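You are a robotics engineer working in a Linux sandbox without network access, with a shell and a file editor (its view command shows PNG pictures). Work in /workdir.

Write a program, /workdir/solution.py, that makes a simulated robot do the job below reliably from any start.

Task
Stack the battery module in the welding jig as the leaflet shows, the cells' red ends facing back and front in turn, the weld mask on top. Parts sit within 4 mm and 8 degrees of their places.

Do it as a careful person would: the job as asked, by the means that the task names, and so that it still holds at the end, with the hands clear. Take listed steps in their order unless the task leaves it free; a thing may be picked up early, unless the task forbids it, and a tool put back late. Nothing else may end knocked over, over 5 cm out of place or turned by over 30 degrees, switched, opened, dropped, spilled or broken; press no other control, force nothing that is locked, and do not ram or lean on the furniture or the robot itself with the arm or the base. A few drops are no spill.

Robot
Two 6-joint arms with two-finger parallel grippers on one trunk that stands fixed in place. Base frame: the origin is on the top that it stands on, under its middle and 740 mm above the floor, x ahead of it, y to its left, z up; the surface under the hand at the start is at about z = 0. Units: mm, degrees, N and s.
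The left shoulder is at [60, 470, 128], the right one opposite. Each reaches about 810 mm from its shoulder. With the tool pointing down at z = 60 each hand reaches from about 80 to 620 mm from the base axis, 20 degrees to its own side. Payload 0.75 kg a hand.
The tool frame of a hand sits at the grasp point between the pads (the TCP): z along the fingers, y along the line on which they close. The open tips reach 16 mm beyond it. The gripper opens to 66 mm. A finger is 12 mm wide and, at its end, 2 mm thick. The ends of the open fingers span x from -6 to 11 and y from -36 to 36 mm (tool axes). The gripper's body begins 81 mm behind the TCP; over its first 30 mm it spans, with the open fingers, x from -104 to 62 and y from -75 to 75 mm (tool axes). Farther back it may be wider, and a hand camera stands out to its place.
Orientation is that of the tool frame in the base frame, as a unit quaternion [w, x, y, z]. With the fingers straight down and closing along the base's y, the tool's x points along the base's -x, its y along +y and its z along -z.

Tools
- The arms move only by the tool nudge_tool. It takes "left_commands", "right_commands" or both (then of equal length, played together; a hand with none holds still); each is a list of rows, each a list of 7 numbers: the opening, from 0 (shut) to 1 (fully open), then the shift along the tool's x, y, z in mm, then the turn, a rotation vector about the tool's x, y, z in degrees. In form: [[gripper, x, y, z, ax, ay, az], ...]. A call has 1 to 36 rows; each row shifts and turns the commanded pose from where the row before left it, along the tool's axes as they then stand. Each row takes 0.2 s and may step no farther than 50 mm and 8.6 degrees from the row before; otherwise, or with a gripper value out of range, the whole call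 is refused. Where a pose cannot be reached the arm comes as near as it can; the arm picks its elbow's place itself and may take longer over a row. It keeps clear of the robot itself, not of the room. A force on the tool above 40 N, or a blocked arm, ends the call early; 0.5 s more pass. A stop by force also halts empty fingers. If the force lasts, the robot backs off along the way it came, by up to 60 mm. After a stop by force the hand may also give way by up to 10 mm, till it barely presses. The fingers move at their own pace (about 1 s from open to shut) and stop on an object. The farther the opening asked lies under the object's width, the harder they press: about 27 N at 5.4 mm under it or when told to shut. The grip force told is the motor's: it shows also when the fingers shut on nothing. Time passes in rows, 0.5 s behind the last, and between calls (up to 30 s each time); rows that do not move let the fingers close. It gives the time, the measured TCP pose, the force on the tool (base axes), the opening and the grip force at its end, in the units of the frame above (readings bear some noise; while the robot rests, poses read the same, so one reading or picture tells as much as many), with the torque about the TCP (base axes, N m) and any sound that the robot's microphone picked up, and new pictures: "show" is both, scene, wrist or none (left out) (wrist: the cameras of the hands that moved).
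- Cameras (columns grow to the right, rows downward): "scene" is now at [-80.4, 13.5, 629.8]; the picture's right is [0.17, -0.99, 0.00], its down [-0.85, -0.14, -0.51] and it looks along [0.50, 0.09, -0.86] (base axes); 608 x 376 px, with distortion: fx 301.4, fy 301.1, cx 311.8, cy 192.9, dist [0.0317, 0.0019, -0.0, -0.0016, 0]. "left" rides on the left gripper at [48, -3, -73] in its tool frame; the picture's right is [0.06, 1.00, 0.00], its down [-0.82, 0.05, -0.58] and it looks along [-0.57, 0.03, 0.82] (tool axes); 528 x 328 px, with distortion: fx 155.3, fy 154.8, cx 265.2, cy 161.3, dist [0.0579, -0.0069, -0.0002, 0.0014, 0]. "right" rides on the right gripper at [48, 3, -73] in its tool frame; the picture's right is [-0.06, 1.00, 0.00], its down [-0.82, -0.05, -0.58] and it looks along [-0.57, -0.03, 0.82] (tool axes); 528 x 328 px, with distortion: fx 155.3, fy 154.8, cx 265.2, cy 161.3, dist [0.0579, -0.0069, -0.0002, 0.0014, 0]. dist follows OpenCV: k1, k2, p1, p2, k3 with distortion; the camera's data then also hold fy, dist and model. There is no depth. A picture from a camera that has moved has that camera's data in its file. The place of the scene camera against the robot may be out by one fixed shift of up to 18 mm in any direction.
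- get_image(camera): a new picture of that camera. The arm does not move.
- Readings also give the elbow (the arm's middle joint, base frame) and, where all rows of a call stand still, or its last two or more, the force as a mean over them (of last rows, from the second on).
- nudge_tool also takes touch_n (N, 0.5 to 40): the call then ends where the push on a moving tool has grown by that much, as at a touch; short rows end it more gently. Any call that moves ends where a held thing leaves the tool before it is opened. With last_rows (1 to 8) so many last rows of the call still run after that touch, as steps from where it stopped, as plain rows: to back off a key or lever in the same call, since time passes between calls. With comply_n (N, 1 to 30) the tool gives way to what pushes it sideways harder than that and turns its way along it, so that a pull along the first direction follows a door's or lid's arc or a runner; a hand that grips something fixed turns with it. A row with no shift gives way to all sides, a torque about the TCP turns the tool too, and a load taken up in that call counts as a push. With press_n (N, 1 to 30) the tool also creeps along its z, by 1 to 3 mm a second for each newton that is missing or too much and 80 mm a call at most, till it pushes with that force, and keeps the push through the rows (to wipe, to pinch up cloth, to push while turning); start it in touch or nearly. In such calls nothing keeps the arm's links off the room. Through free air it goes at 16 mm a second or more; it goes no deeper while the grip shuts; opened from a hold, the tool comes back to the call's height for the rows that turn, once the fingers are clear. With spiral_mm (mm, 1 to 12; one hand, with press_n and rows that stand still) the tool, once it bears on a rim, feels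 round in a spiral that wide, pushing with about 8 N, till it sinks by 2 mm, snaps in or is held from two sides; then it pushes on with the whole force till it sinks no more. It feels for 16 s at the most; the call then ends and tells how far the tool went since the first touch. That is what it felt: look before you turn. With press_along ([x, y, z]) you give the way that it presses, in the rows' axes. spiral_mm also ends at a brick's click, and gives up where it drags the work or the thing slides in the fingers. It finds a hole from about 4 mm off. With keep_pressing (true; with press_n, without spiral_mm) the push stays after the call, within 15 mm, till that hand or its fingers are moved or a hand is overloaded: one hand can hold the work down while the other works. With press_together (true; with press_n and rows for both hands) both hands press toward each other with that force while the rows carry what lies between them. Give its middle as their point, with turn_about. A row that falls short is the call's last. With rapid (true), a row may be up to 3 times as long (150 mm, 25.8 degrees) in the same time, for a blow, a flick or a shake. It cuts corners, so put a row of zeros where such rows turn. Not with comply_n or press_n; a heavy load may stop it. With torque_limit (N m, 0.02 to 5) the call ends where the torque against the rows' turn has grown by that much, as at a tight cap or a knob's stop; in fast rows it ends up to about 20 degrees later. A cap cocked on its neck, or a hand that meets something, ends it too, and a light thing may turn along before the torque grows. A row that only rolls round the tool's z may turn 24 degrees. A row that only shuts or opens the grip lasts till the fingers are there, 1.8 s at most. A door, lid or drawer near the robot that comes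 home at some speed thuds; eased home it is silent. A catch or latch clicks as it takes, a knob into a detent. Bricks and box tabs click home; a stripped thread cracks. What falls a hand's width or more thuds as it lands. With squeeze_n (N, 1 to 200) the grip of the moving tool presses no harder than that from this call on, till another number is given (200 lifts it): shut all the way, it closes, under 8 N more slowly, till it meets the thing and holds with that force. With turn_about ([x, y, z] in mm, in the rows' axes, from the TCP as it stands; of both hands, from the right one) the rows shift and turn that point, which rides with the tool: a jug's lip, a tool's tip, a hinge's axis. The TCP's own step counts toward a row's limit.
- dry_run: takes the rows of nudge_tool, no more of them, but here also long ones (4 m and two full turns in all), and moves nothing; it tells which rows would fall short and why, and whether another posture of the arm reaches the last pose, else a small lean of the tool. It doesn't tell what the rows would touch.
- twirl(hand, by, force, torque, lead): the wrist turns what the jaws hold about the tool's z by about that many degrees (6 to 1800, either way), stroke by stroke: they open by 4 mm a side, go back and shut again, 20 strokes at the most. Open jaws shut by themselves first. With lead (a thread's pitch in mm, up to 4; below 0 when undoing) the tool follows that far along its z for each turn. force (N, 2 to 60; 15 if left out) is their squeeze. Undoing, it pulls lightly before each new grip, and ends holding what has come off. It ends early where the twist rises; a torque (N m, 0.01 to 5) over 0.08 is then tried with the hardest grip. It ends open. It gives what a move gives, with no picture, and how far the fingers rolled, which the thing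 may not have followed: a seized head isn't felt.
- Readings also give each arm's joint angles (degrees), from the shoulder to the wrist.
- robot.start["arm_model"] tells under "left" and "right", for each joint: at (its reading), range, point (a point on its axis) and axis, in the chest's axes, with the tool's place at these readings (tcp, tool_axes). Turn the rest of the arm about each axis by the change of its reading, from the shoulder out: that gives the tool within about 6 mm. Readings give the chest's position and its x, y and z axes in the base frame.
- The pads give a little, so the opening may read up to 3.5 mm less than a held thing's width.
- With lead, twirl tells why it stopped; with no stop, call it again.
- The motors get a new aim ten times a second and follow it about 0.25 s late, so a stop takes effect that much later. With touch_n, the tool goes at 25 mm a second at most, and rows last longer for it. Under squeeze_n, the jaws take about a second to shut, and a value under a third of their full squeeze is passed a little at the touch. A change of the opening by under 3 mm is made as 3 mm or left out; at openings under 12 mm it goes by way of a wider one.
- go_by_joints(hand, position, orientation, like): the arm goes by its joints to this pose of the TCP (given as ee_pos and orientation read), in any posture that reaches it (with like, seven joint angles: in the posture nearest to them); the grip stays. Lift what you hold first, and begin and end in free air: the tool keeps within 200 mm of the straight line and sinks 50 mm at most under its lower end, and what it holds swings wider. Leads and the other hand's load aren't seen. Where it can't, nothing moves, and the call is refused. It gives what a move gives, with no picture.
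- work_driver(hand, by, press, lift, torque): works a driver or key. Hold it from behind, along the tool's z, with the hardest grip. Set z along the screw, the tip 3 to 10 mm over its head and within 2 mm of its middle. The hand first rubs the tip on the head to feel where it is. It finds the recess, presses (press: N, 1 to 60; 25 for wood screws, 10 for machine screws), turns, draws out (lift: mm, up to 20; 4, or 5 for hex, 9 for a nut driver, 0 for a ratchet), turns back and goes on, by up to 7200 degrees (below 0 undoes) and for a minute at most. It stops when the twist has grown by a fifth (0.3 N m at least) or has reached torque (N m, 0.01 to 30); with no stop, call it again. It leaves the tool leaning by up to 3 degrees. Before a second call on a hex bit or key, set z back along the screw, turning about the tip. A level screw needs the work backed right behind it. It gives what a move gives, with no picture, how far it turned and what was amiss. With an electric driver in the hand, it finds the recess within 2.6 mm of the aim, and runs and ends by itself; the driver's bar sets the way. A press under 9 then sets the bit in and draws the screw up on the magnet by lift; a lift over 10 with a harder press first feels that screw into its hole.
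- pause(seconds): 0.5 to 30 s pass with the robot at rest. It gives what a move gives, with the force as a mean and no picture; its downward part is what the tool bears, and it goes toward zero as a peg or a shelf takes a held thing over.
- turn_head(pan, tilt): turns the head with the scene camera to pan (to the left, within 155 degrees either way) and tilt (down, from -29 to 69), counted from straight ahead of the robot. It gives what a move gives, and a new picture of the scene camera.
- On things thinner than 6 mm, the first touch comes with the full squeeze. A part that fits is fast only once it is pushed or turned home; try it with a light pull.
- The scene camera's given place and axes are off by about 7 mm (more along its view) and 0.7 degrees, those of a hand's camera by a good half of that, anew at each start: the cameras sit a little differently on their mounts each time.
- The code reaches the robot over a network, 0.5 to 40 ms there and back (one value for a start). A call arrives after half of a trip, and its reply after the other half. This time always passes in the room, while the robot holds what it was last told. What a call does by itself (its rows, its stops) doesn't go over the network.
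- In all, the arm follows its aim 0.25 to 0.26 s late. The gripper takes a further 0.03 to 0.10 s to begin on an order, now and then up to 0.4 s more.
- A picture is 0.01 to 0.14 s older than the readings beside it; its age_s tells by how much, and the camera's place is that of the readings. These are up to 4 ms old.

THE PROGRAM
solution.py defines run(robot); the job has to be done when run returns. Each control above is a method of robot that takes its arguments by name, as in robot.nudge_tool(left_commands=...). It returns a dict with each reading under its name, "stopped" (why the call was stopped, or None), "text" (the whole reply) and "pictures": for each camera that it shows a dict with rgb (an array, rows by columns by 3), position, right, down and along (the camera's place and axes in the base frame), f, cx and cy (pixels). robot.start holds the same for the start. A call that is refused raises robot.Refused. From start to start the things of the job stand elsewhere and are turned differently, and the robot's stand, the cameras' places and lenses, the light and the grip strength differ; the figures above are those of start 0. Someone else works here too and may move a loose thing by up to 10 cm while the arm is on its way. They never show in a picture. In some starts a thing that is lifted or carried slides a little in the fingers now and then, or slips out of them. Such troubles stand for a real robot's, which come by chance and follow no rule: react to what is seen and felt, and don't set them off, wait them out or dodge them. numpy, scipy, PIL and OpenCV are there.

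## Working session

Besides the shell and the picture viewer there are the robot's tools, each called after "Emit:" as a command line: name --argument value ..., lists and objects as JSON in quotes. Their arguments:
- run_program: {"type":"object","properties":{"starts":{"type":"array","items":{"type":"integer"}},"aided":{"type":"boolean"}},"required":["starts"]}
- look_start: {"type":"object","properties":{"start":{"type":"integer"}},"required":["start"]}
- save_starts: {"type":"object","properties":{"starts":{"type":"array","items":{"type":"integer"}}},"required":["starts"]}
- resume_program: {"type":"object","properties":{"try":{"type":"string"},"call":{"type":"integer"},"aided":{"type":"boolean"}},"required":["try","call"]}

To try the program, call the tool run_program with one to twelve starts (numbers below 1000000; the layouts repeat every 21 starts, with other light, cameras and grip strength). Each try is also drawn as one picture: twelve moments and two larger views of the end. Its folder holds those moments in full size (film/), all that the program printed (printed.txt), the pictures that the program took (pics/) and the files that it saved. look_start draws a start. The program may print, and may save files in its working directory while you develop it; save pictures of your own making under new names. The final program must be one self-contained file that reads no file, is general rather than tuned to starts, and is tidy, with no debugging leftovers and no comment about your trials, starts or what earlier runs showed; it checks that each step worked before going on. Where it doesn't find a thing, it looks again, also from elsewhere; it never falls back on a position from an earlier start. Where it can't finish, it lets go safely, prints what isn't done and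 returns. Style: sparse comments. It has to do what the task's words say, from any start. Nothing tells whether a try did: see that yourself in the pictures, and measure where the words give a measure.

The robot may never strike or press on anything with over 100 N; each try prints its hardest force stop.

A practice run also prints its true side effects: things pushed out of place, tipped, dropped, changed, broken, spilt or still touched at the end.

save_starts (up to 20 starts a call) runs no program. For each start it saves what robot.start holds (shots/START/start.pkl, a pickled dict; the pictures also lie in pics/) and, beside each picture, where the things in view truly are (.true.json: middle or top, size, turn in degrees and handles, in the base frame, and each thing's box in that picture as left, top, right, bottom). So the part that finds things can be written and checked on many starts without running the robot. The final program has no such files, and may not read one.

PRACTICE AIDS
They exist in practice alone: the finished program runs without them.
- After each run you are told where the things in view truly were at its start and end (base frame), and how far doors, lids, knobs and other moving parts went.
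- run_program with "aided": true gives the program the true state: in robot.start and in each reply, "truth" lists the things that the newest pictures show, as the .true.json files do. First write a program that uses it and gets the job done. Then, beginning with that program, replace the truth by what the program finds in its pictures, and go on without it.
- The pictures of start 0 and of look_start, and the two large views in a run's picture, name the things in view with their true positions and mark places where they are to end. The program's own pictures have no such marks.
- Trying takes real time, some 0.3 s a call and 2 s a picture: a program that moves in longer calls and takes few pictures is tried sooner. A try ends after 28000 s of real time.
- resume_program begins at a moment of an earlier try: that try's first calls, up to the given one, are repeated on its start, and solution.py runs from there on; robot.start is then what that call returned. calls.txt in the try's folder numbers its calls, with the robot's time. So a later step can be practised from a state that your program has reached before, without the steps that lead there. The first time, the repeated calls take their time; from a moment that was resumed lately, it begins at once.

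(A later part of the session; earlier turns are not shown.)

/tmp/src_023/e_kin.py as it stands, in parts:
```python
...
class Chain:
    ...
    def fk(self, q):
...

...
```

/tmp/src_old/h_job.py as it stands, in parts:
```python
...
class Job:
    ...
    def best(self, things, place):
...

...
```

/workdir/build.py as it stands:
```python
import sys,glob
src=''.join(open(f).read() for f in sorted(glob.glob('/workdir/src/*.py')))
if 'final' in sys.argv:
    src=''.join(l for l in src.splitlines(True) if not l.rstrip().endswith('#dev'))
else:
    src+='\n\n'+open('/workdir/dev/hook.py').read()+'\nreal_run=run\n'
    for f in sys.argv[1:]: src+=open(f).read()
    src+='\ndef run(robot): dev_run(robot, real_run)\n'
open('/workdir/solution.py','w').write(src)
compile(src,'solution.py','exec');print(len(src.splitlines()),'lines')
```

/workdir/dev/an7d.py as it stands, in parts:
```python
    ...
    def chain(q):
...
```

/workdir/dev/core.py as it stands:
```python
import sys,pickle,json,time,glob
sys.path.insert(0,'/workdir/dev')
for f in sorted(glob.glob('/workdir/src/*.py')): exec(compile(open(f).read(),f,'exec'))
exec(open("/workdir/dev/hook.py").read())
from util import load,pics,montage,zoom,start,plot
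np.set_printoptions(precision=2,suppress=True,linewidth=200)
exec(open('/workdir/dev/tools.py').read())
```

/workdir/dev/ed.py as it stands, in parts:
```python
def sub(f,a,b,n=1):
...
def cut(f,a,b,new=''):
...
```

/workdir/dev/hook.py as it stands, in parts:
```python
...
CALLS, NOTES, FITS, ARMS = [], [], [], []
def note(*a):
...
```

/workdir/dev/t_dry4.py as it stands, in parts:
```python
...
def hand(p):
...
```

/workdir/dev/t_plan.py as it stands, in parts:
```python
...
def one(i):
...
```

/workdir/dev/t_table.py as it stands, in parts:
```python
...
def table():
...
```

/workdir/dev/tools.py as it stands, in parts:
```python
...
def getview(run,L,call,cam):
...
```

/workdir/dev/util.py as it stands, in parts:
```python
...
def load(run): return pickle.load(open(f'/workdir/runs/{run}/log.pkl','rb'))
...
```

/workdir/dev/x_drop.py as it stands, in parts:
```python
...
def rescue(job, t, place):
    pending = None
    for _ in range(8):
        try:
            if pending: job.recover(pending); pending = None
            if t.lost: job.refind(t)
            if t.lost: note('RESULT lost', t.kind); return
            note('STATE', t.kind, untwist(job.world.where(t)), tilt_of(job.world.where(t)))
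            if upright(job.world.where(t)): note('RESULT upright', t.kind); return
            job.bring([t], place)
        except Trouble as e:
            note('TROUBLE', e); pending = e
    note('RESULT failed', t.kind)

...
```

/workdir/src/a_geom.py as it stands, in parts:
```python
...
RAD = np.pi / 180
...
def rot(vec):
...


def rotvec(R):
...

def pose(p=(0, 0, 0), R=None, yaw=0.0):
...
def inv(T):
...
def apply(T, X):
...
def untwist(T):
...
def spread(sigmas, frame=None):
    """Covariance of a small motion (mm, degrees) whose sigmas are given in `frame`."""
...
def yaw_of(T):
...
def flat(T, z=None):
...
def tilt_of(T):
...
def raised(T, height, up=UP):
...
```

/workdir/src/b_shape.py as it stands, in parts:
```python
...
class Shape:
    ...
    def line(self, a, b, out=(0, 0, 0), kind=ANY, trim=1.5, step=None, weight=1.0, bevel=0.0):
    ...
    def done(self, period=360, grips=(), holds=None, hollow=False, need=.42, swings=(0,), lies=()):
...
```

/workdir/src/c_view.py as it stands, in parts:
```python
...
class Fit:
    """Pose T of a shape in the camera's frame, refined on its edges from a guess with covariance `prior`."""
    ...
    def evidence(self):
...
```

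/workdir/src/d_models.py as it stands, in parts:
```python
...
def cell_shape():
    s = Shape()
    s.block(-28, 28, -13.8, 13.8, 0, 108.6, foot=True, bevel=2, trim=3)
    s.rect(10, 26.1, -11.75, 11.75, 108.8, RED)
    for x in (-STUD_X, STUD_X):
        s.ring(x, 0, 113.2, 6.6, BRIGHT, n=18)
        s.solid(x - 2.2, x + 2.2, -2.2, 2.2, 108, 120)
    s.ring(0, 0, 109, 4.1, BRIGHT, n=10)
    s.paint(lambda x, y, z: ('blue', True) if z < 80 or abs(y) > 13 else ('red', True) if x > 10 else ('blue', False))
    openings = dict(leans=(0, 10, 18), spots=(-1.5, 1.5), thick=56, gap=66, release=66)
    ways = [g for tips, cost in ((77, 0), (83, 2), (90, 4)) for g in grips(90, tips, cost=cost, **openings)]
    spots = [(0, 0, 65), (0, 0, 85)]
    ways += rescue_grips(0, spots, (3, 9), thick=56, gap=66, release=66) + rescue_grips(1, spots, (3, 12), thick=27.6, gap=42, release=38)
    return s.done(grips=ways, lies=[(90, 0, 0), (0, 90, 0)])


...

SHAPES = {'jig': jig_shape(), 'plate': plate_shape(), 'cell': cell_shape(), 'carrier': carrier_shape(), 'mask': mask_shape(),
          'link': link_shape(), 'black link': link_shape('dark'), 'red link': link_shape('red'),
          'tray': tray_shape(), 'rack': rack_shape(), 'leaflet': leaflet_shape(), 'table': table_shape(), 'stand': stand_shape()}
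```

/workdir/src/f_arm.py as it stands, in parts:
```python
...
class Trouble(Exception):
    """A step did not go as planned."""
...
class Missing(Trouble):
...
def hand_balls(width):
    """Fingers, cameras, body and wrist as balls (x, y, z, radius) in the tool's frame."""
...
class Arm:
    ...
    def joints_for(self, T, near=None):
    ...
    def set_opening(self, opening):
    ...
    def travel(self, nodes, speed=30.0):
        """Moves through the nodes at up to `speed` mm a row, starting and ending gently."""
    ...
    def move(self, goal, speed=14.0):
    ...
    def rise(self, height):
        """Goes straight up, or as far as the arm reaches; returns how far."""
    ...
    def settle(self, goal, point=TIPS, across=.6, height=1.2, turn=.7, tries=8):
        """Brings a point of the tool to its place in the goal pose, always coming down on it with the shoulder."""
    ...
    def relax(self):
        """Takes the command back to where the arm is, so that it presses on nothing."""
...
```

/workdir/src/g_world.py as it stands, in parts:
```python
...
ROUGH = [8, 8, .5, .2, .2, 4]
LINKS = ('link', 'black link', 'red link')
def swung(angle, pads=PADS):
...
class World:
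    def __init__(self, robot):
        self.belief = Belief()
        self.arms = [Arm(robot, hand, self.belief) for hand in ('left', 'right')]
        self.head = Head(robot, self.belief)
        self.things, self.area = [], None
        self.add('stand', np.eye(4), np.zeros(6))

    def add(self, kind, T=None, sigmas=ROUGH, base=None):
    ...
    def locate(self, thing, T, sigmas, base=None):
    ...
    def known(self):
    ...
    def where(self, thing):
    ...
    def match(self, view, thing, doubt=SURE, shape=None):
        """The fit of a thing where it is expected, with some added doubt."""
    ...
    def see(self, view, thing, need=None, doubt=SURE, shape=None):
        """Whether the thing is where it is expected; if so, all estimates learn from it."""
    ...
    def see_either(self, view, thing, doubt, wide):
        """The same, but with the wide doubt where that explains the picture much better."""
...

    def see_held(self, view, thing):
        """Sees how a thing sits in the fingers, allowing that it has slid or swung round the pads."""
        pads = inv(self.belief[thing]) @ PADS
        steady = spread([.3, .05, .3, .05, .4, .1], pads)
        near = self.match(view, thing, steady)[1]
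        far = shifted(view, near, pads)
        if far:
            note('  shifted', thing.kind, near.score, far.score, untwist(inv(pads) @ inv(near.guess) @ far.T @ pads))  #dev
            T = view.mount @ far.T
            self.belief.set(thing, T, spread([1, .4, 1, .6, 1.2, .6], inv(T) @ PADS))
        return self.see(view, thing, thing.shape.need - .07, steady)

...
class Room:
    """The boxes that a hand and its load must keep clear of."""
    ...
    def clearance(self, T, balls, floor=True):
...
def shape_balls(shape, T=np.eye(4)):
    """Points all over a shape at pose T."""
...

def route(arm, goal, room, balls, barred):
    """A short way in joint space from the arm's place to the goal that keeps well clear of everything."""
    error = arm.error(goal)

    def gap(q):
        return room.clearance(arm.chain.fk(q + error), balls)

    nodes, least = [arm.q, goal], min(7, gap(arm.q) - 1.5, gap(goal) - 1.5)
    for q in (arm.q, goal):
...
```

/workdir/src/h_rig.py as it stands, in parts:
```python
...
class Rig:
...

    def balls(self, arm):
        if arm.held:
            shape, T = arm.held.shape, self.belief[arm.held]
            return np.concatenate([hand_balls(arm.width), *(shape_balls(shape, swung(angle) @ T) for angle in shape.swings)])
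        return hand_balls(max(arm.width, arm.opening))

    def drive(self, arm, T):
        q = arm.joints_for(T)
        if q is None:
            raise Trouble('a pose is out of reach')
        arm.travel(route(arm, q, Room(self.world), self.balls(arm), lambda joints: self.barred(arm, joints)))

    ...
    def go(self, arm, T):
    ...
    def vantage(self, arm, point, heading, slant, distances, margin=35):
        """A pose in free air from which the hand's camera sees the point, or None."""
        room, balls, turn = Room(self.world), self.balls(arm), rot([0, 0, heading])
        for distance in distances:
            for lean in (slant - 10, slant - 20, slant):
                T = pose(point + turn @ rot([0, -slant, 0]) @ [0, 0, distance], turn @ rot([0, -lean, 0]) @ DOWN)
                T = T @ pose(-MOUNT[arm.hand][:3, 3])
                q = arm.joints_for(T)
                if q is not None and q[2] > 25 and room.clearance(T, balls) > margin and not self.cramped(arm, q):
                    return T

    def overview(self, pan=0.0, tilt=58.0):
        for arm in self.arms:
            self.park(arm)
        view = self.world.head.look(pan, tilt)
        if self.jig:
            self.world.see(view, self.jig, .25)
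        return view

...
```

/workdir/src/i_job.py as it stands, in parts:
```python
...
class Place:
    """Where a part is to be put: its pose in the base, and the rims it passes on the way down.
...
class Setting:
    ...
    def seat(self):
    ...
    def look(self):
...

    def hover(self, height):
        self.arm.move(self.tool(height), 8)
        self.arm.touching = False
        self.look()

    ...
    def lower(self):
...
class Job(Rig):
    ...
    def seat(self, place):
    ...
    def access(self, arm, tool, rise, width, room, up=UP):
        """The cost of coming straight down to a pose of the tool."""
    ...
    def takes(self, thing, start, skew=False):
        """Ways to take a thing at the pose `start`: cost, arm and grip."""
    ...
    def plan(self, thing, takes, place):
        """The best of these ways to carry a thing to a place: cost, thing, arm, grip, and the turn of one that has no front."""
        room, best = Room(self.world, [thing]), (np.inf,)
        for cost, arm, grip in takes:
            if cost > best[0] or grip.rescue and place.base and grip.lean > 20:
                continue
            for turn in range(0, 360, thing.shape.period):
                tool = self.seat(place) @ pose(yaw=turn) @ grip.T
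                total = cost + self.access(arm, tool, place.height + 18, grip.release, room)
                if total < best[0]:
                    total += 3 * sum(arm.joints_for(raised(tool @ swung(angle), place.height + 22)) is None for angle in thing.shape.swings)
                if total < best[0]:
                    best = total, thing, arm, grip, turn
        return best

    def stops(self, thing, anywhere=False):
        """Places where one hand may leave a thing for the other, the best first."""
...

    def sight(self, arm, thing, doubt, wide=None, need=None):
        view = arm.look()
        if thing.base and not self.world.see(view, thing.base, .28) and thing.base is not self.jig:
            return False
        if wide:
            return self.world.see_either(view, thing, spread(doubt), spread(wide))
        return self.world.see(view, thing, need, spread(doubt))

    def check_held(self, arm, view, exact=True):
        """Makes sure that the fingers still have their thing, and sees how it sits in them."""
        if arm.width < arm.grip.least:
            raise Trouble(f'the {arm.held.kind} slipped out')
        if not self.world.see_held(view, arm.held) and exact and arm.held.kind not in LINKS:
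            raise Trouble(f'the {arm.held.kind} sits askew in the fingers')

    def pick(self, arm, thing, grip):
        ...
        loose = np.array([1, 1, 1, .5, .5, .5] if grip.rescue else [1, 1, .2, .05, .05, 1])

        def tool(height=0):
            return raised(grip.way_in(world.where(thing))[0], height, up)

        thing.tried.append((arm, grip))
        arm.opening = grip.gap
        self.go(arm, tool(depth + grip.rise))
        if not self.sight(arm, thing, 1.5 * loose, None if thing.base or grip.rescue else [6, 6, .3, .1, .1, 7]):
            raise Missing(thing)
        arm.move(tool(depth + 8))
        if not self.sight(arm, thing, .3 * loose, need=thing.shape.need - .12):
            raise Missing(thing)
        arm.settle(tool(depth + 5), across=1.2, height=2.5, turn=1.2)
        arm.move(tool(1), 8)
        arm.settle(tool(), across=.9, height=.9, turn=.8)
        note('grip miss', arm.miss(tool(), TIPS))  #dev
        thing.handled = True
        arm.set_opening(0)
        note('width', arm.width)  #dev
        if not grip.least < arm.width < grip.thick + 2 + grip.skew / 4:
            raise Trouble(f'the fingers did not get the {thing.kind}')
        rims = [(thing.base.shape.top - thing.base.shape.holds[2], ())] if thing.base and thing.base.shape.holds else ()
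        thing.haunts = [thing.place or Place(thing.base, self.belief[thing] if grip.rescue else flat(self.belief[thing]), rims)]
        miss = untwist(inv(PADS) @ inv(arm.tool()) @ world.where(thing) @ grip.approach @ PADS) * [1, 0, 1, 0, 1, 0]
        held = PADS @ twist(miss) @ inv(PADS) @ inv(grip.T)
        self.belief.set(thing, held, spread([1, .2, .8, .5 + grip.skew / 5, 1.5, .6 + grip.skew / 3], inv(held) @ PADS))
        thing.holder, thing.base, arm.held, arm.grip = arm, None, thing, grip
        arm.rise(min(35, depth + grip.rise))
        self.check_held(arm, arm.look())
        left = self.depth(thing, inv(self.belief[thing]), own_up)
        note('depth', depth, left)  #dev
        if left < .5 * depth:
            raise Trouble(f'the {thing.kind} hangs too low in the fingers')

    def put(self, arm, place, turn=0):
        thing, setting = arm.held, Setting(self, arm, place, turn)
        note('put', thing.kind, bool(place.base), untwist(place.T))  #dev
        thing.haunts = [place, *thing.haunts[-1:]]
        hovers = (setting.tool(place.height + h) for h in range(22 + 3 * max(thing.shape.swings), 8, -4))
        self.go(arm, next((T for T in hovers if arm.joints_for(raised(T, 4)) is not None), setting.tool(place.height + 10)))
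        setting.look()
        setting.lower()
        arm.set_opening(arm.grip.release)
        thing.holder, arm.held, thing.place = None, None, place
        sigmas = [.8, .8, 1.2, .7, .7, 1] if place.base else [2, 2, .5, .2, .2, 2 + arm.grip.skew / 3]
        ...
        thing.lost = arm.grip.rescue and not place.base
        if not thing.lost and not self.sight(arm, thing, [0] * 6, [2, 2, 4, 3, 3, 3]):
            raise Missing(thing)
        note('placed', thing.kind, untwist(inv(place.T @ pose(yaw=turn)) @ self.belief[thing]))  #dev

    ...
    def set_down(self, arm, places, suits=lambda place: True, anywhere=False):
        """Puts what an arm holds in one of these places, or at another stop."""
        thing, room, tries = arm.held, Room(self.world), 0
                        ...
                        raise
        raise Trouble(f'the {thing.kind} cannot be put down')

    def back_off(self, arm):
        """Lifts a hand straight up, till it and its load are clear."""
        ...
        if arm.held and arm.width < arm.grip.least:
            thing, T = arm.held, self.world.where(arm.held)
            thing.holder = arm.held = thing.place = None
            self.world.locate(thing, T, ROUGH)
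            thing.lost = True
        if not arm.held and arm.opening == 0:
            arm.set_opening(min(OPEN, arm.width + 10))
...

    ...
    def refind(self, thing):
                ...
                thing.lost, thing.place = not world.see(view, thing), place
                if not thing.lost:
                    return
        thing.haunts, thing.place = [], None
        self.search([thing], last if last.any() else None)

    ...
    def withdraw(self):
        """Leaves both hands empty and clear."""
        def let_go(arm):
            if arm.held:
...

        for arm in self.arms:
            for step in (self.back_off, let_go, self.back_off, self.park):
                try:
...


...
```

```bash
cd /workdir/dev; cat tools.py | head -70; cat ed.py
```

```text
def draw(view,fits,s=3,crop=None,guess=False):
    im=np.clip(view.rgb,0,255).astype('uint8').copy()
    im[view.hidden>0]=im[view.hidden>0]//2+np.array([0,50,0],'uint8')
    im=cv2.resize(im,None,fx=s,fy=s,interpolation=cv2.INTER_CUBIC)
    for f in fits:
        if guess:
            for u in Edges(view,f.shape,f.guess,f.others).uv: cv2.circle(im,tuple(np.round((u+.5)*s-.5).astype(int).tolist()),0,(0,255,255),-1)
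        if not hasattr(f,'edges'): continue
        for u,r in zip(f.edges.uv,f.offset):
            c=(255,0,0) if np.isnan(r) else (0,200,0) if abs(r)<.5 else (255,0,255)
            cv2.circle(im,tuple(np.round((u+.5)*s-.5).astype(int).tolist()),1,c,-1)
    if crop: im=im[int(crop[1]*s):int((crop[1]+crop[3])*s),int(crop[0]*s):int((crop[0]+crop[2])*s)]
    return im
def geomfit(build,g,free,items,iters=4,verbose=True,reach=2.5):
    """items: list of [view,T,prior,others]; joint refinement of geometry parameters and poses (priors stay at the first T)"""
    counts=[];orig=Shape.count
    def rec(self,n): c=orig(self,n);counts.append(c);return c
    g=dict(g);T0=[it[1] for it in items]
    for it in range(iters):
        counts.clear();Shape.count=rec;S=build(g);dS=[]
        for k in free:
            c=iter(counts);Shape.count=lambda self,n:next(c)
            dS.append(build({**g,k:g[k]+.01}))
        Shape.count=orig
        H=np.eye(len(free))*.02;b=np.zeros(len(free));fits=[]
        for item,Tp in zip(items,T0):
            v,T,prior,others=item[:4]
            f=Fit(v,S,Tp,prior,others,wide=True);fits.append(f)
            if f.score<.15: continue
            item[1]=f.T;e=Edges(v,S,f.T,others);d,sure=e.match(np.full(len(e.uv),reach if it<iters-2 else 1.5))
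            Jg=[]
            for s2 in dS:
                dX=(s2.point-S.point)[e.idx]/.01;dr=(s2.radius-S.radius)[e.idx]/.01
                rad=S.radius[e.idx];dX=dX+(e.X-S.point[e.idx])*(dr/np.where(rad==0,1,rad))[:,None]
                Jg.append((e.J[:,:3]*dX).sum(1))
            Jg=np.array(Jg).T;w=e.weight*sure/(1+(d/.6)**2);w*=min(1,150/w.sum())/.49
            info=np.linalg.inv(prior+1e-8*np.eye(6));x0=untwist(inv(Tp)@f.T)
            A=e.J.T@(e.J*w[:,None])+info;B=e.J.T@(Jg*w[:,None])
            H+=Jg.T@(Jg*w[:,None])-B.T@np.linalg.solve(A,B);b+=Jg.T@(w*d)-B.T@np.linalg.solve(A,e.J.T@(w*d)-info@x0)
        x=np.linalg.solve(H,b);sd=np.sqrt(np.diag(np.linalg.inv(H)))
        for k,dx in zip(free,x): g[k]+=dx
        if verbose and it in(0,iters-1): print(' '.join(f'{k}={g[k]:.2f}({s:.2f})' for k,s in zip(free,sd)));print('  scores',np.array([f.score for f in fits]))
    return g,fits
def views():
    out={}
    for k,d in pickle.load(open('/workdir/dev/views.pkl','rb')).items():
        v=View.__new__(View);v.__dict__=d;out[k]=v
    return out
def ortho(v,T,z,w,h,s):
    """top-down resampling about frame T at height z; image right=-y, up=+x"""
    a,b=np.meshgrid(-(np.arange(w*s)/s-w/2),-(np.arange(h*s)/s-h/2));X=apply(T,np.stack([b,a,a*0+z],-1))
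    im=np.clip(cv2.remap(v.rgb,v.pixels(X).astype('float32'),None,cv2.INTER_CUBIC),0,255).astype('uint8')
    for y in range(-(w//20)*10,w//2,10): cv2.line(im,(int((w/2-y)*s),0),(int((w/2-y)*s),10 if y%50 else 20),(255,0,255),1)
    for x in range(-(h//20)*10,h//2,10): cv2.line(im,(0,int((h/2-x)*s)),(10 if x%50 else 20,int((h/2-x)*s)),(255,0,255),1)
    return im
def tri(*obs):
    A=np.zeros((3,3));b=np.zeros(3)
    for v,uv in obs:
        d=v.rays(uv)[0];d/=norm(d);P=np.eye(3)-np.outer(d,d);A+=P;b+=P@v.T[:3,3]
    return np.linalg.solve(A,b)
def showfits(run,ids,s=2,crop=None,cols=2):
    L=load(run);ims=[];lab=[]
    for i in ids:
        f=L['fits'][i];fn=[picfile(run,L,f['call'],f['cam'])]
        im=cv2.resize(cv2.imread(fn[0])[:,:,::-1],None,fx=s,fy=s,interpolation=cv2.INTER_CUBIC)
        if 'uv' in f:
            for u,r in zip(f['uv'],f['offset']):
                c=(255,0,0) if np.isnan(r) else (0,220,0) if abs(r)<.5 else (255,0,255)
                cv2.circle(im,tuple(np.round((u+.5)*s-.5).astype(int).tolist()),1,c,-1)
        if crop: im=im[int(crop[1]*s):int((crop[1]+crop[3])*s),int(crop[0]*s):int((crop[0]+crop[2])*s)]
def sub(f,a,b,n=1):
    f='/workdir/src/'+f.removesuffix('.py')+'.py' if '/' not in f else f
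    s=open(f).read(); assert a in s,(f,a); open(f,'w').write(s.replace(a,b) if n==0 else s.replace(a,b,n))
def cut(f,a,b,new=''):
    f='/workdir/src/'+f.removesuffix('.py')+'.py' if '/' not in f else f
    s=open(f).read(); i=s.index(a); j=s.index(b,i) if b else len(s); open(f,'w').write(s[:i]+new+s[j:])
```

```bash
cd /workdir/dev; sed -n '70,200p' tools.py | cut -c1-220; cat > t_flip.py <<'E'
from core import *
for kind in ('carrier','cell'):
  out=[]
  for run in sys.argv[1:]:
    L=load(run);F=L['fits']
    for i,f in enumerate(F):
        if f['kind']==kind and not f['held'] and f['cam']!='scene' and f['score']>.3:
            v=getview(run,L,f['call'],f['cam']);v.hidden=np.unpackbits(f['hidden'])[:v.h*v.w].reshape(v.h,v.w);v.mount=f['mount'];v.width=f['width']
            o=[(SHAPES[k],T) for k,T in f['others']]
            P=spread([.5,.5,.5,.3,.3,.3])
            a,b=(Fit(v,SHAPES[kind],f['T']@pose(yaw=y),P,o,wide=False) for y in (0,180))
            out.append((a.score-b.score,run[-2:],f['call'],a.score,a.seen,b.seen,a.evidence()-b.evidence()))
  out.sort();print(kind,len(out),np.percentile([o[0] for o in out],[5,25,50,75]))
  for o in out[:14]: print(*(f'{x:.2f}' if isinstance(x,float) else x for x in o))
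E
python t_flip.py $(cd ../runs; ls -d 027*)
```

```text
        if crop: im=im[int(crop[1]*s):int((crop[1]+crop[3])*s),int(crop[0]*s):int((crop[0]+crop[2])*s)]
        ims.append(im);lab.append(f"{i} call {f['call']} {f['kind']} {f['score']:.2f}")
    montage(ims,min(cols,len(ims)),labels=lab)
def picfile(run,L,call,cam):
    if call==0: return f'/workdir/runs/{run}/pics/000_{cam}.png'
    n=sum(cam in c[2]['pictures'] for c in L['calls'][:call])
    fs=sorted(glob.glob(f'/workdir/runs/{run}/pics/*_{cam}.png'),key=lambda f:int(f.split('/')[-1].split('_')[0]))
    total=sum(cam in c[2]['pictures'] for c in L['calls'])
    return fs[len(fs)-total+n-1]
def getview(run,L,call,cam):
    c=dict((L['calls'][call-1][2] if call else L['start'])['pictures'][cam]);c['rgb']=cv2.imread(picfile(run,L,call,cam))[:,:,::-1]
    v=View(c);fs=[f for f in L['fits'] if f['call']==call and f['cam']==cam]
    if fs: v.T=fs[-1]['C'];v.hidden=np.unpackbits(fs[-1]['hidden'])[:v.h*v.w].reshape(v.h,v.w);v.width=fs[-1]['width'];v.mount=fs[-1].get('mount',MOUNT.get(cam,np.eye(4)))
    return v
carrier 45 [-0.08  0.08  0.1   0.11]
-0.12 49 700 0.55 251.40 246.20 -29.11
-0.11 49 698 0.60 247.60 247.00 -27.20
-0.09 49 679 0.63 280.04 272.72 -20.92
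-0.07 49 737 0.53 222.40 227.00 -17.47
0.07 31 709 0.68 350.15 338.63 27.14
0.07 53 706 0.59 210.69 210.71 14.83
0.07 48 728 0.57 230.00 232.20 15.75
0.07 45 568 0.66 247.29 245.22 18.66
0.07 46 749 0.59 208.32 209.99 14.78
0.08 33 594 0.68 252.90 246.56 21.31
0.08 48 681 0.67 254.81 254.12 20.58
0.08 55 644 0.59 208.60 215.00 15.08
0.08 47 640 0.63 208.70 207.72 17.20
0.09 31 661 0.69 334.25 332.95 29.14
cell 243 [0.1  0.11 0.12 0.13]
0.09 53 357 0.72 159.66 159.61 13.69
0.09 33 499 0.68 166.22 166.20 14.37
0.09 31 566 0.69 169.98 169.94 14.79
0.09 45 510 0.60 161.71 161.71 14.07
0.09 43 487 0.71 162.20 162.20 14.16
0.09 31 568 0.70 175.63 175.59 15.47
0.09 33 497 0.70 161.29 161.27 14.35
0.09 33 457 0.67 158.25 158.24 14.76
0.09 53 576 0.62 160.23 160.23 15.02
0.09 48 599 0.65 156.21 156.19 14.81
0.10 47 577 0.62 161.87 161.88 15.45
0.10 48 585 0.65 158.72 158.70 15.32
0.10 53 574 0.62 157.18 157.19 15.19
0.10 43 397 0.56 164.56 164.52 16.07
```

```bash
cd /workdir; cp -r src /tmp/src_027; cat src/a_geom.py | sed -n '1,102p'; grep -n "swing\|swung\|self.balls\|job.balls" src/*.py dev/x_drop.py dev/t_plan.py dev/fake.py | cut -c1-150
```

```text
import contextlib
import heapq
import itertools
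import re

import cv2
import numpy as np
from scipy.spatial.transform import Rotation

RAD = np.pi / 180
UP = np.array([0, 0, 1.0])


# ---------------------------------------------------------------- geometry

def rot(vec):
    return cv2.Rodrigues(np.asarray(vec, float) * RAD)[0]


def rotvec(R):
    return Rotation.from_matrix(R).as_rotvec(degrees=True)


def pose(p=(0, 0, 0), R=None, yaw=0.0):
    T = np.eye(4)
    T[:3, :3] = rot([0, 0, yaw]) if R is None else R
    T[:3, 3] = p
    return T


def inv(T):
    return pose(-T[:3, :3].T @ T[:3, 3], T[:3, :3].T)


def apply(T, X):
    return np.asarray(X, float) @ T[:3, :3].T + T[:3, 3]


def twist(x):
    return pose(x[:3], rot(x[3:]))


def untwist(T):
    return np.r_[T[:3, 3], rotvec(T[:3, :3])]


def skew(v):
    return np.array([[0, -v[2], v[1]], [v[2], 0, -v[0]], [-v[1], v[0], 0.0]])


def adjoint(T):
    R = T[:3, :3]
    return np.block([[R, skew(T[:3, 3]) @ R * RAD], [np.zeros((3, 3)), R]])


def spread(sigmas, frame=None):
    """Covariance of a small motion (mm, degrees) whose sigmas are given in `frame`."""
    A = np.diag(np.asarray(sigmas, float))
    if frame is not None:
        A = adjoint(frame) @ A
    return A @ A.T


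def yaw_of(T):
    return np.degrees(np.arctan2(T[1, 0] - T[0, 1], T[0, 0] + T[1, 1]))


def wrap(a, period=360):
    return (a + period / 2) % period - period / 2


def flat(T, z=None):
    return pose([T[0, 3], T[1, 3], T[2, 3] if z is None else z], yaw=yaw_of(T))


def tilt_of(T):
    return np.degrees(np.arccos(np.clip(T[2, 2], -1, 1)))


def upright(T):
    return tilt_of(T) < 7


def norm(v, axis=None):
    return np.linalg.norm(v, axis=axis)


def unit(v):
    return v / (norm(v) + 1e-9)


def rigid(R):
    u, _, v = np.linalg.svd(np.asarray(R, float))
    return u @ v


def ramp(x, a, b):
    return np.clip((x - a) / (b - a), 0, 1)


def raised(T, height, up=UP):
    return pose(height * up) @ T
src/b_shape.py:77:    def done(self, period=360, grips=(), holds=None, hollow=False, need=.42, swings=(0,), lies=()):
src/b_shape.py:86:        self.period, self.grips, self.holds, self.hollow, self.need, self.swings = period, grips, holds, hollow, need, swings
src/d_models.py:144:    return s.done(swings=(-8, 8), grips=grips(90, 5.5, (0, 10, 20, 28, -10, -20), (-14, 14), thick=10.2, gap=24, release=16.5))
src/d_models.py:162:    return s.done(period=180, need=.38, swings=(-8, 8), grips=ways)
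src/g_world.py:11:def swung(angle, pads=PADS):
src/g_world.py:18:    moves += [(down, 0, swing) for down in (-5, 0) for swing in (-15, -10, -5, 5, 10, 15)]
src/g_world.py:22:    guesses = [near.guess @ swung(swing, pads) @ pose(along * ahead - [0, 0, down]) for down, along, swing in moves]
src/g_world.py:106:        """Sees how a thing sits in the fingers, allowing that it has slid or swung round the pads."""
src/h_rig.py:37:            return np.concatenate([hand_balls(arm.width), *(shape_balls(shape, swung(angle) @ T) for angle in shape.swings)])
src/h_rig.py:44:        arm.travel(route(arm, q, Room(self.world), self.balls(arm), lambda joints: self.barred(arm, joints)))
src/h_rig.py:63:        room, balls, turn = Room(self.world), self.balls(arm), rot([0, 0, heading])
src/i_job.py:176:                    total += 3 * sum(arm.joints_for(raised(tool @ swung(angle), place.height + 22)) is None for angle in thing.shape.
src/i_job.py:266:        hovers = (setting.tool(place.height + h) for h in range(22 + 3 * max(thing.shape.swings), 8, -4))
src/i_job.py:335:            if Room(self.world).clearance(arm.tool(), self.balls(arm)) > 12 or arm.rise(20) < 10:
dev/x_drop.py:6:        if arm.joints_for(G, arm.q) is not None and Room(job.world).clearance(G, job.balls(arm)) > 5 and not job.cramped(arm, arm.join
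```

```bash
cd /workdir; python - <<'E'
import sys; sys.path.insert(0,'dev')
from ed import *
sub('b_shape',"need=.42, swings=(0,), lies=()):","need=.42, lies=()):")
sub('b_shape',"self.need, self.swings = period, grips, holds, hollow, need, swings","self.need = period, grips, holds, hollow, need")
sub('d_models',"s.done(swings=(-8, 8), grips=","s.done(grips=")
sub('d_models',"need=.38, swings=(-8, 8), grips","need=.38, grips")
sub('d_models','''SHAPES = {''','''def foot_gap(X):
    """How far points are sideways from the foot of the nearer arm. It overhangs the table, so flat parts may lie under it."""
    return np.hypot(X[:, 0] - 60, np.abs(X[:, 1]) - 470) - 118


SHAPES = {''')
sub('g_world',"def route(arm, goal, room, balls, barred):","def route(arm, goal, clearance, barred):")
sub('g_world',"return room.clearance(arm.chain.fk(q + error), balls)","return clearance(arm.chain.fk(q + error))")
sub('g_world','''    def see_held(self''','''    def turn_round(self, view, thing):
        """Turns the estimate round, and says so, if a part that has a front fits the picture better that way."""
        fit = self.match(view, thing)[1]
        other = Fit(view, thing.shape, fit.T @ pose(yaw=180), fit.prior, fit.others, wide=False)
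        if thing.shape.period == 360 and other.score > fit.score + .02:
            note('  turned round', thing.kind, fit.score, other.score)  #dev
            self.locate(thing, self.belief[thing] @ pose(yaw=180), [1, 1, .5, .5, .5, 1], thing.base)
            return True

    def see_held(self''')
sub('g_world',"        self.add('stand', np.eye(4), np.zeros(6))","        self.stand = self.add('stand', np.eye(4), np.zeros(6))")
cut('h_rig',"    def balls(self, arm):","    def drive(",'''    def clearance(self, arm):
        """The least gap round a hand and its load, as a function of the tool's pose."""
        room = Room(self.world)
        if not arm.held:
            balls = hand_balls(max(arm.width, arm.opening))
            return lambda T: room.clearance(T, balls)
        load = shape_balls(arm.held.shape, self.belief[arm.held])
        balls = np.concatenate([hand_balls(arm.width), load])
        return lambda T: min(room.clearance(T, balls), foot_gap(apply(T, load[:, :3])).min())

''')
sub('h_rig',"route(arm, q, Room(self.world), self.balls(arm), lambda","route(arm, q, self.clearance(arm), lambda")
sub('h_rig',"room, balls, turn = Room(self.world), self.balls(arm), rot([0, 0, heading])","clearance, turn = self.clearance(arm), rot([0, 0, heading])")
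sub('h_rig',"room.clearance(T, balls) > margin and not","clearance(T) > margin and not")
sub('i_job',"Room(self.world).clearance(arm.tool(), self.balls(arm)) > 12 or","Room(self.world).clearance(arm.tool(), balls) > 12 or")
sub('i_job','''        for _ in range(8):
            if Room''','''        balls = hand_balls(max(arm.width, arm.opening))
        if arm.held:
            balls = np.concatenate([balls, shape_balls(arm.held.shape, self.belief[arm.held])])
        for _ in range(8):
            if Room''')
cut('i_job',"                if total < best[0]:\n                    total += 3","                if total < best[0]:\n                    best =")
sub('i_job','''            raise Missing(thing)
        arm.settle(tool(depth + 5)''','''            raise Missing(thing)
        arm.settle(tool(depth + 5)''')
sub('i_job','''        arm.move(tool(depth + 8))
        if not self.sight(arm, thing, .3 * loose, need=thing.shape.need - .12):
            raise Missing(thing)
''','''        arm.move(tool(depth + 8))
        view = self.sight(arm, thing, .3 * loose, need=thing.shape.need - .12)
        if world.turn_round(view, thing):
            raise Trouble(f'the {thing.kind} faces the other way')
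''')
sub('i_job','''        if not self.sight(arm, thing, 1.5 * loose, None if thing.base or grip.rescue else [6, 6, .3, .1, .1, 7]):
            raise Missing(thing)
''','''        self.sight(arm, thing, 1.5 * loose, None if thing.base or grip.rescue else [6, 6, .3, .1, .1, 7])
''')
sub('i_job','''        if not thing.lost and not self.sight(arm, thing, [0] * 6, [2, 2, 4, 3, 3, 3]):
            raise Missing(thing)
''','''        if not thing.lost:
            self.sight(arm, thing, [0] * 6, [2, 2, 4, 3, 3, 3])
''')
cut('i_job',"    def sight(self","    def check_held",'''    def sight(self, arm, thing, doubt, wide=None, need=None):
        """A hand's picture that shows a thing where it is expected."""
        world, view = self.world, arm.look()
        if not thing.base or world.see(view, thing.base, .28) or thing.base is self.jig:
            if world.see_either(view, thing, spread(doubt), spread(wide)) if wide else world.see(view, thing, need, spread(doubt)):
                return view
        raise Missing(thing)

''')
sub('i_job','''        rims = [(thing.base.shape.top - thing.base.shape.holds[2], ())] if thing.base and thing.base.shape.holds else ()
        thing.haunts = [thing.place or Place(thing.base, self.belief[thing] if grip.rescue else flat(self.belief[thing]), rims)]
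''','''        rims = [(thing.base.shape.top - thing.base.shape.holds[2], ())] if thing.base and thing.base.shape.holds else ()
        home = thing.place or Place(thing.base, self.belief[thing] if grip.rescue else flat(self.belief[thing]), rims)
''')
sub('i_job','''        arm.rise(min(35, depth + grip.rise))
''','''        thing.haunts = [home]
        if not home.base and foot_gap(apply(home.T, shape_balls(thing.shape)[:, :3])).min() < 5:
            self.draw_out(arm)
            home.T = flat(world.where(thing) @ inv(home.T), 0) @ home.T
        arm.rise(min(35, depth + grip.rise))
''')
sub('i_job','''    def put(self, arm, place, turn=0):''','''    def draw_out(self, arm):
        """Draws a part out from under the foot of an arm, just clear of the table."""
        room, load = Room(self.world, [self.world.stand]), shape_balls(arm.held.shape, self.belief[arm.held])
        X = apply(arm.tool(), load[:, :3])
        start, ways = raised(arm.tool(), np.clip(24 - X[foot_gap(X) < max(foot_gap(X).min(), 0) + 5, 2].max(), 0, 10)), []
        for heading, distance, yaw in itertools.product(range(0, 360, 20), range(10, 101, 10), (0, -12, 12)):
            shift = distance * rot([0, 0, heading])[:, 0]
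            path = [pose(start[:3, 3] + s * shift, rot([0, 0, s * yaw]) @ start[:3, :3]) for s in (.25, .5, .75, 1)]
            gaps = [foot_gap(apply(T, load[:, :3])).min() for T in (start, *path)]
            if gaps[-1] > 12 and min(gaps) > gaps[0] - 1:
                toll = sum(max(0, 12 - room.clearance(T, load, floor=False)) ** 2 for T in path)
                ways.append((distance + 2 * abs(yaw) + toll, path[-1]))
        for _, goal in sorted(ways, key=lambda way: way[0]):
            if self.access(arm, goal, 35, arm.width, Room(self.world)) < 14:
                note('  draw', _, goal[:3, 3] - arm.tool()[:3, 3], yaw_of(goal @ inv(start)))  #dev
                arm.move(start, 4)
                return arm.travel(arm.line(start, goal), 6)

    def put(self, arm, place, turn=0):''')
cut('i_job',"        hovers = (setting","        setting.lower()",'''        setting.come_over()
''')
sub('i_job','''    def hover(self, height):''','''    def come_over(self):
        """Brings the part level over its place; again, if it has swung in the fingers on the way."""
        for _ in range(3):
            heights = self.place.height + np.arange(22 + self.thing.shape.foot.max() // 8, 8, -4)
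            height = next((h for h in heights if self.arm.joints_for(self.tool(h + 4)) is not None), heights[-1])
            self.job.go(self.arm, self.tool(height))
            self.look()
            if tilt_of(self.world.where(self.thing) @ inv(self.seat() @ self.turn)) < 7:
                return

    def hover(self, height):''')
sub('i_job','''        raise Trouble(f'the {thing.kind} cannot be put down')

''','''        self.shed(arm)

    def shed(self, arm):
        """Lets go of a load that cannot be held level, after lowering it so that the table turns it back."""
        thing, room = arm.held, Room(self.world)
        swing = rotvec((self.belief[thing] @ arm.grip.T)[:3, :3])[1]
        height = 25 + thing.shape.foot.max() * abs(np.sin(swing * RAD))
        for stop in self.stops(thing, anywhere=True):
            tool = stop.T @ inv(swung(-swing) @ self.belief[thing])
            if not stop.base and self.access(arm, tool, height, arm.grip.release, room) < 14:
                note('shed', thing.kind, swing, untwist(stop.T))  #dev
                self.go(arm, raised(tool, height))
                with contextlib.suppress(Trouble):
                    arm.move(raised(tool, -2), 5)
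                arm.relax()
                arm.set_opening(arm.grip.release)
                self.lose(arm)
                return self.back_off(arm)
        raise Trouble(f'the {thing.kind} cannot be put down')

    def lose(self, arm):
        thing, T = arm.held, self.world.where(arm.held)
        thing.holder = arm.held = thing.place = None
        self.world.locate(thing, T, ROUGH)
        thing.lost = True

''')
cut('i_job',"            thing, T = arm.held, self.world.where(arm.held)\n            thing.holder = arm.held = thing.place = None","        if not arm.held and arm.opening == 0","            self.lose(arm)\n")
sub('/workdir/dev/x_drop.py',"Room(job.world).clearance(G, job.balls(arm))","job.clearance(arm)(G)")
E
python build.py; cat dev/pall.sh dev/t_plan.py dev/fake.py
```

```text
2178 lines
cd /workdir/dev; export OMP_NUM_THREADS=1 OPENBLAS_NUM_THREADS=1
(timeout 560 python t_plan.py $1 > /tmp/p1.txt 2>&1 & timeout 560 python t_plan.py $2 > /tmp/p2.txt 2>&1; wait; cat /tmp/p1.txt /tmp/p2.txt | grep -v '^ ' | grep -v Trace| cut -c1-260)
from fake import *
def truth(i):
    out=[]
    for c in('scene','left','right'):
        for t in json.load(open(f'/workdir/shots/{i}/pics/000_{c}.true.json'))['things']:
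            if t['centre'] not in [o['centre'] for o in out]: out.append(t)
    return out
import core
core.checkpoint=lambda job:None
def one(i):
    NOTES.clear();r=Fake(i);job=Job(r);w=job.world;r.body=job.body;r.dry=0
    real=World.see
    World.see=lambda self,view,thing,*a,**k: real(self,view,thing,*a,**k) if isinstance(view.source,Head) else True
    World.see_held=World.see_either=lambda *a:True
    Arm.look=lambda self:type('V',(),dict(source=self))()
    def search(things,near=None,limit=None):
        for t in truth(i):
            k={'cell link':'link','black end lug':'black link','red end lug':'red link'}.get(t['name'])
            th=next((x for x in things if x.lost and x.kind==k),None)
            if th: w.locate(th,pose([*t['centre'][:2],0],yaw=t['yaw']+90),ROUGH)
    job.search=search
    oc=job.pick;op=job.put;out=[]
    def pick(arm,th,g):
        r.thick=g.thick;out.append(f"{th.kind[:2]}{arm.hand[0]}0/{g.lean:.0f}{'x' if g.thick==14.8 else ''}{'s' if g.skew else ''}");oc(arm,th,g)
    def put(arm,p,turn=0):
        if p is not job.todo[0][1]: out[-1]='*'+out[-1]
        op(arm,p,turn)
    job.pick=pick;job.put=put;t=time.time();ob=job.fill
    def recover(tr): raise tr
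    job.recover=recover;job.search=lambda things,near=None,limit=None:search(things) if len(things)>1 else None
    def fill(k,p):
        try: ob(k,p)
        except Trouble as e:
            if 'was found' in str(e): return
            if 'no hand' in str(e): out.append('!!'+k);return
            raise
    job.fill=fill
    try: job.work()
    except Trouble as e: out.append(str(e));traceback.print_exc(limit=-3)
    World.see=real
    print(i,untwist(job.belief[job.jig])[:2].round(),' '.join(o for o in out if not re.match(r'(pl|ce|li|ca|ma)[lr]\d/0',o)),'calls',r.n,'dry',r.dry,int(time.time()-t),'s',flush=True)
    return job
import re
if __name__=='__main__':
    for i in map(int,sys.argv[1:]): one(i)
from core import *
class Fake:
    """arms with a band of friction, blind: for testing the planning"""
    class Refused(Exception): pass
    def __init__(s,i):
        s.start=start(i);s.d={k:v for k,v in s.start.items()};s.n=0
        s.ch={h:Chain(s.start['arm_model'][h],np.array(s.start['chest position'],float)) for h in('left','right')}
        s.q={h:np.array(s.start[h+'_joint angles'])[JOINTS] for h in s.ch};s.c=dict(s.q);s.rows=0;s.thick=0
    def nudge_tool(s,show=None,**k):
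        for h in s.ch:
            for r in k.get(h+'_commands',[]):
                assert norm(r[1:4])<=50 and norm(r[4:])<=8.6,r
                c=s.ch[h].solve(s.ch[h].fk(s.c[h])@twist(np.array(r[1:])),s.c[h]);assert c is not None
                s.c[h]=c;q=s.q[h]=np.clip(s.q[h],c-BAND,c+BAND)
                T=s.ch[h].fk(q);x,y,z,w=Rotation.from_matrix(T[:3,:3]).as_quat();s.rows+=1
                s.d.update({h+'_ee_pos':T[:3,3],h+'_orientation':[w,x,y,z],h+'_joint angles':np.insert(q,2,0),h+'_gripper_width':max(r[0]*66,s.thick)})
        s.n+=1
        return dict(s.d,stopped=None,pictures={})
    def dry_run(s,**k):
        s.dry=getattr(s,'dry',0)+1;bad=[]
        for h in s.ch:
            c=s.c[h];T=s.ch[h].fk(c)
            for n,r in enumerate(k.get(h+'_commands',[])):
                T=T@twist(np.array(r[1:]));q=s.ch[h].ik(T)
                if q is None or q[2]>151 or s.body.clearance(T,WIDE_HAND,False)<14: bad.append(str(n+1))
        return dict(text='left hand would fall short: row '+', '.join(bad)+' (row 1' if bad else 'fine')
    def turn_head(s,**k): return dict(s.d)
```

```bash
cd /workdir; python - <<'E'
import sys; sys.path.insert(0,'dev')
from ed import *
sub('i_job','''        self.shed(arm)

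    def shed(self, arm):''','''        raise Trouble(f'the {thing.kind} cannot be put down')

    def unload(self, arm, anywhere=False):
        """Puts what an arm holds back where it was, or elsewhere."""
        try:
            if arm.held:
                self.set_down(arm, arm.held.haunts[-1:], anywhere=anywhere)
        except Trouble:
            if not arm.held or arm.held.kind == 'plate' and not anywhere:
                raise
            self.shed(arm)

    def shed(self, arm):''')
sub('i_job','''            if arm.held:
                self.set_down(arm, arm.held.haunts[-1:])
''','''            self.unload(arm)
''')
cut('i_job',"        def let_go(arm):","        for arm in self.arms:\n            for step")
sub('i_job',"(self.back_off, let_go, self.back_off, self.park)","(self.back_off, lambda arm: self.unload(arm, anywhere=True), self.back_off, self.park)")
sub('/workdir/dev/t_plan.py',"World.see_held=World.see_either=lambda *a:True","World.see_held=World.see_either=lambda *a:True;World.turn_round=lambda *a:False")
sub('/workdir/dev/t_plan.py',"'calls',r.n,","[re.sub(r' +',' ',n) for n in NOTES if ' draw ' in n],'calls',r.n,")
E
python build.py; bash dev/pall.sh "1 6 7 9 10" "12 4 5 14 18"
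```

```text
2183 lines
1 [206. -81.] cel0/10 *cel0/0 cel0/18 *cel0/0 car0/10 !!link !!link mal0/10 ['0 draw 34 [10. 0. 10.] 12.00', '0 draw 34 [ 5. -8.66 3.47] -12.00'] calls 364 dry 517 55 s
6 [244. -14.] plr0/10 cel0/18 cel0/10 *cel0/0 lir0/10 lir0/10 *lir0/15s lir0/10 ['0 draw 50 [ 8.68 49.24 10. ] 0.00'] calls 379 dry 337 35 s
7 [246.  77.] *plr0/0 *plr0/0 *plr0/0 plr0/10 *car0/20 cal0/20 lil0/10 *lir0/20 lil0/10 mal0/20 ['0 draw 30 [15. 25.98 10. ] 0.00', '0 draw 20 [20. 0. 3.53] 0.00'] calls 443 dry 260 38 s
9 [145.  21.] *plr0/0 cel0/10 car0/20 lil0/10 mal0/20 ['0 draw 60 [60. 0. 10.] 0.00'] calls 367 dry 179 27 s
10 [241. -28.] cel0/18 cel0/10 *cel0/0 lir0/10 lir0/20 ['0 draw 50 [ 25. -43.3 3.45] 0.00'] calls 362 dry 109 26 s
12 [252. -29.] cel0/18 cel0/10 *cel0/18 car0/10 lir0/30 mal0/20 ['0 draw 34 [ 9.4 3.42 10. ] 12.00', '0 draw 10 [-1.74 -9.85 3.52] 0.00'] calls 369 dry 161 29 s
4 [249. -35.] cel0/18 cel0/10 *cel0/10 cer0/10 lir0/10 *lir0/10x lir0/10 mal0/10 ['0 draw 40.58 [-20. -34.64 3.46] 0.00'] calls 383 dry 394 37 s
5 [252.  18.] *plr0/0 plr0/10 cel0/10 cel0/18 ['0 draw 50 [46.98 17.1 10. ] 0.00'] calls 370 dry 70 25 s
14 [237. -18.] plr0/10 cel0/18 cel0/10 *cel0/0 lir0/10 lir0/20 mal0/10 ['0 draw 40 [ 20. -34.64 3.45] 0.00'] calls 366 dry 155 29 s
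18 [155. -27.] cel0/10 cel0/10 cel0/18 lir0/10 lir0/10 ['0 draw 40 [-6.95 39.39 10. ] 0.00', '0 draw 40 [-40. 0. 3.54] 0.00'] calls 352 dry 120 24 s
```

```bash
cd /workdir; mv src /tmp/src_new; cp -r /tmp/src_027 src; (cd dev; timeout 300 python t_plan.py 1 | cut -c1-300); rm -r src; mv /tmp/src_new src; ls runs | grep -E "start(1|22|43)$"; grep -E " carry .*link|TROUBLE" runs/021_start22/notes.txt | cut -c1-140
```

```text
1 [206. -81.] cel0/10 *cel0/0 cel0/18 *cel0/0 car0/10 !!link !!link mal0/20 [] calls 359 dry 527 57 s
017_start22
020_start22
021_start22
023_start43
027_start43
144 carry link right 13.60 [320.   0.   0.   0.   0.   0.] lean 15.00 10 11.00
```

```bash
cd /workdir; grep -E " carry |TROUBLE" runs/017_start22/notes.txt | tail -14| cut -c1-140; grep -E " carry |TROUBLE|put|placed" runs/021_start22/notes.txt | tail -14| cut -c1-140; cat dev/x_hard.py; python - <<'E'
import json
for t in json.load(open('/workdir/shots/1/pics/000_scene.true.json'))['things']: print(t['name'],t['centre'],t['yaw'])
E
```

```text
538 carry carrier right 4.47 [  0.    0.  120.6   0.    0.    0. ] lean 0.00 10.20 0.00
539 TROUBLE the right arm stopped: right hand out of reach, approached as far as the arm can
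540 carry carrier right 4.51 [  0.    0.  120.6   0.    0.    0. ] lean 0.00 10.20 0.00
557 TROUBLE the right arm stopped: stopped in row 3 (right hand): the force on the tool passed its limit at 52 N (the readings are from afte
570 carry carrier right 5.03 [  0.    0.  120.6   0.    0.    0. ] lean 10.00 10.20 0.00
572 TROUBLE the carrier is not where it should be
586 carry carrier right 4.48 [  0.    0.  120.6   0.    0.    0. ] lean 0.00 10.20 0.00
601 TROUBLE the right arm stopped: stopped in row 4 (right hand): the arm was blocked; the commanded pose is now the measured one
610 carry carrier right 4.95 [  0.    0.  120.6   0.    0.    0. ] lean 10.00 10.20 0.00
612 TROUBLE the carrier is not where it should be
626 carry carrier right 4.43 [  0.    0.  120.6   0.    0.    0. ] lean 0.00 10.20 0.00
629 TROUBLE the right arm stopped: right hand out of reach, approached as far as the arm can
630 carry carrier right 5.07 [  0.    0.  120.6   0.    0.    0. ] lean 10.00 10.20 0.00
631 TROUBLE the right arm stopped: right hand out of reach, approached as far as the arm can
144 carry link right 13.60 [320.   0.   0.   0.   0.   0.] lean 15.00 10 11.00
180 placed link True [ 1.6  2.2  0.   0.  -0.   0.8]
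def real_run(robot):
    job=Job(robot);job.survey();w=job.world
    job.search([t for t in w.things if t.lost])
    for a in job.arms: job.park(a)
    checkpoint(job)
    for t in [t for t in w.known() if t.kind in LINKS]:
        T=w.where(t);ways=job.takes(t,T)
        if ways and ways[0][0]<9: continue
        for attempt in range(3):
          try:
            ways=sorted(job.takes(t,w.where(t))+job.takes(t,w.where(t),True),key=lambda w:w[0])
            note('TAKES',t.kind,untwist(T)[[0,1,5]],len(ways),[f"{c:.0f}{a.hand[0]}/{tilt_of(g.T@pose(R=DOWN)):.0f}/{g.thick}/{g.skew:.0f}" for c,a,g in ways[:6]])
            if not ways: break
            ways=[x for x in ways if x[2].skew]
            stop,plan=next((s,p) for s in job.stops(t) for p in [job.plan(t,ways,s)] if p[0]<ways[0][0]+3)
            job.carry(plan,stop);break
          except Trouble as e:
            note('TROUBLE',e);job.recover(e)
            if t.lost: job.refind(t)
    job.withdraw()
small battery cell [281.0, 269.0, 65.0] -89.0
small battery cell [282.0, 207.0, 65.0] -89.0
small battery cell [283.0, 145.0, 65.0] -89.0
small battery cell [385.0, 271.0, 65.0] -89.0
small battery cell [386.0, 209.0, 65.0] -89.0
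small battery cell [387.0, 147.0, 65.0] -89.0
insulating plate [286.0, -351.0, 57.0] -78.0
insulating plate [293.0, -386.0, 57.0] -78.0
insulating plate [301.0, -421.0, 57.0] -78.0
insulating plate [309.0, -456.0, 57.0] -78.0
insulating plate [316.0, -491.0, 57.0] -78.0
link carrier [191.0, -376.0, 7.0] -91.0
cell link [386.0, -36.0, 8.0] -144.0
cell link [342.0, -172.0, 8.0] -67.0
cell link [503.0, -391.0, 8.0] -136.0
cell link [110.0, -357.0, 8.0] 158.0
```

```bash
cd /workdir/dev; cat t_why.py | head -30; cat > t_one.py <<'E'
import t_plan
from t_plan import *
job=one(int(sys.argv[1]));w=job.world
for t in w.known():
    if t.kind in LINKS and not t.done:
        T=w.where(t)
        ways=sorted(job.takes(t,T)+job.takes(t,T,True),key=lambda w:w[0])
        print(t.kind,untwist(T)[[0,1,5]],len(ways),[f"{c:.0f}{a.hand[0]}/{g.lean:.0f}/{g.thick}/{g.skew:.0f}" for c,a,g in ways[:8]])
        job.squeeze=lambda *a:0
        ways=sorted(job.takes(t,T)+job.takes(t,T,True),key=lambda w:w[0])
        print(' no squeeze',len(ways),[f"{c:.0f}{a.hand[0]}/{g.lean:.0f}/{g.thick}/{g.skew:.0f}" for c,a,g in ways[:8]])
E
python t_one.py 1 | cut -c1-300
```

```text
from t_plan import *
import collections
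for i in map(int,sys.argv[1:]):
    job=one(i);w=job.world
    for t in w.known():
        if t.kind in LINKS and not t.done:
            T=w.where(t);room=Room(w,[t]);print(t.kind,untwist(T))
            rows=[]
            for arm in job.arms:
                for g in t.shape.grips:
                    tool=flat(T)@g.approach;rise=job.depth(t,g)+30;Q=[arm.joints_for(raised(tool,h)) for h in(0,rise)]
                    if any(q is None for q in Q): continue
                    gap=min(room.clearance(raised(tool,h),hand_balls(g.gap),False) for h in(0,rise/2,rise))
                    body=min(job.body.clearance(raised(tool,h),WIDE_HAND,False) for h in(0,rise/2,rise))
                    rows.append((round(min(gap*4,body),1),arm.hand,g.thick,round(tilt_of(g.T@pose(R=DOWN))),round(g.skew),round(gap,1),round(body),round(max(q[2] for q in Q)),round(min(q[2] for q in Q))))
            print(len(rows));[print('  ',*r) for r in sorted(rows)[::-1][:6]]
1 [206. -81.] cel0/10 *cel0/0 cel0/18 *cel0/0 car0/10 !!link !!link mal0/10 ['0 draw 34 [10. 0. 10.] 12.00', '0 draw 34 [ 5. -8.66 3.47] -12.00'] calls 364 dry 517 57 s
link [ 110. -357. -112.] 0 []
 no squeeze 7 ['4r/5/10/10', '4r/0/10/10', '4r/10/10/10', '4r/0/10/0', '5r/10/10/0', '6r/0/10/7', '7r/0/10/7']
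```

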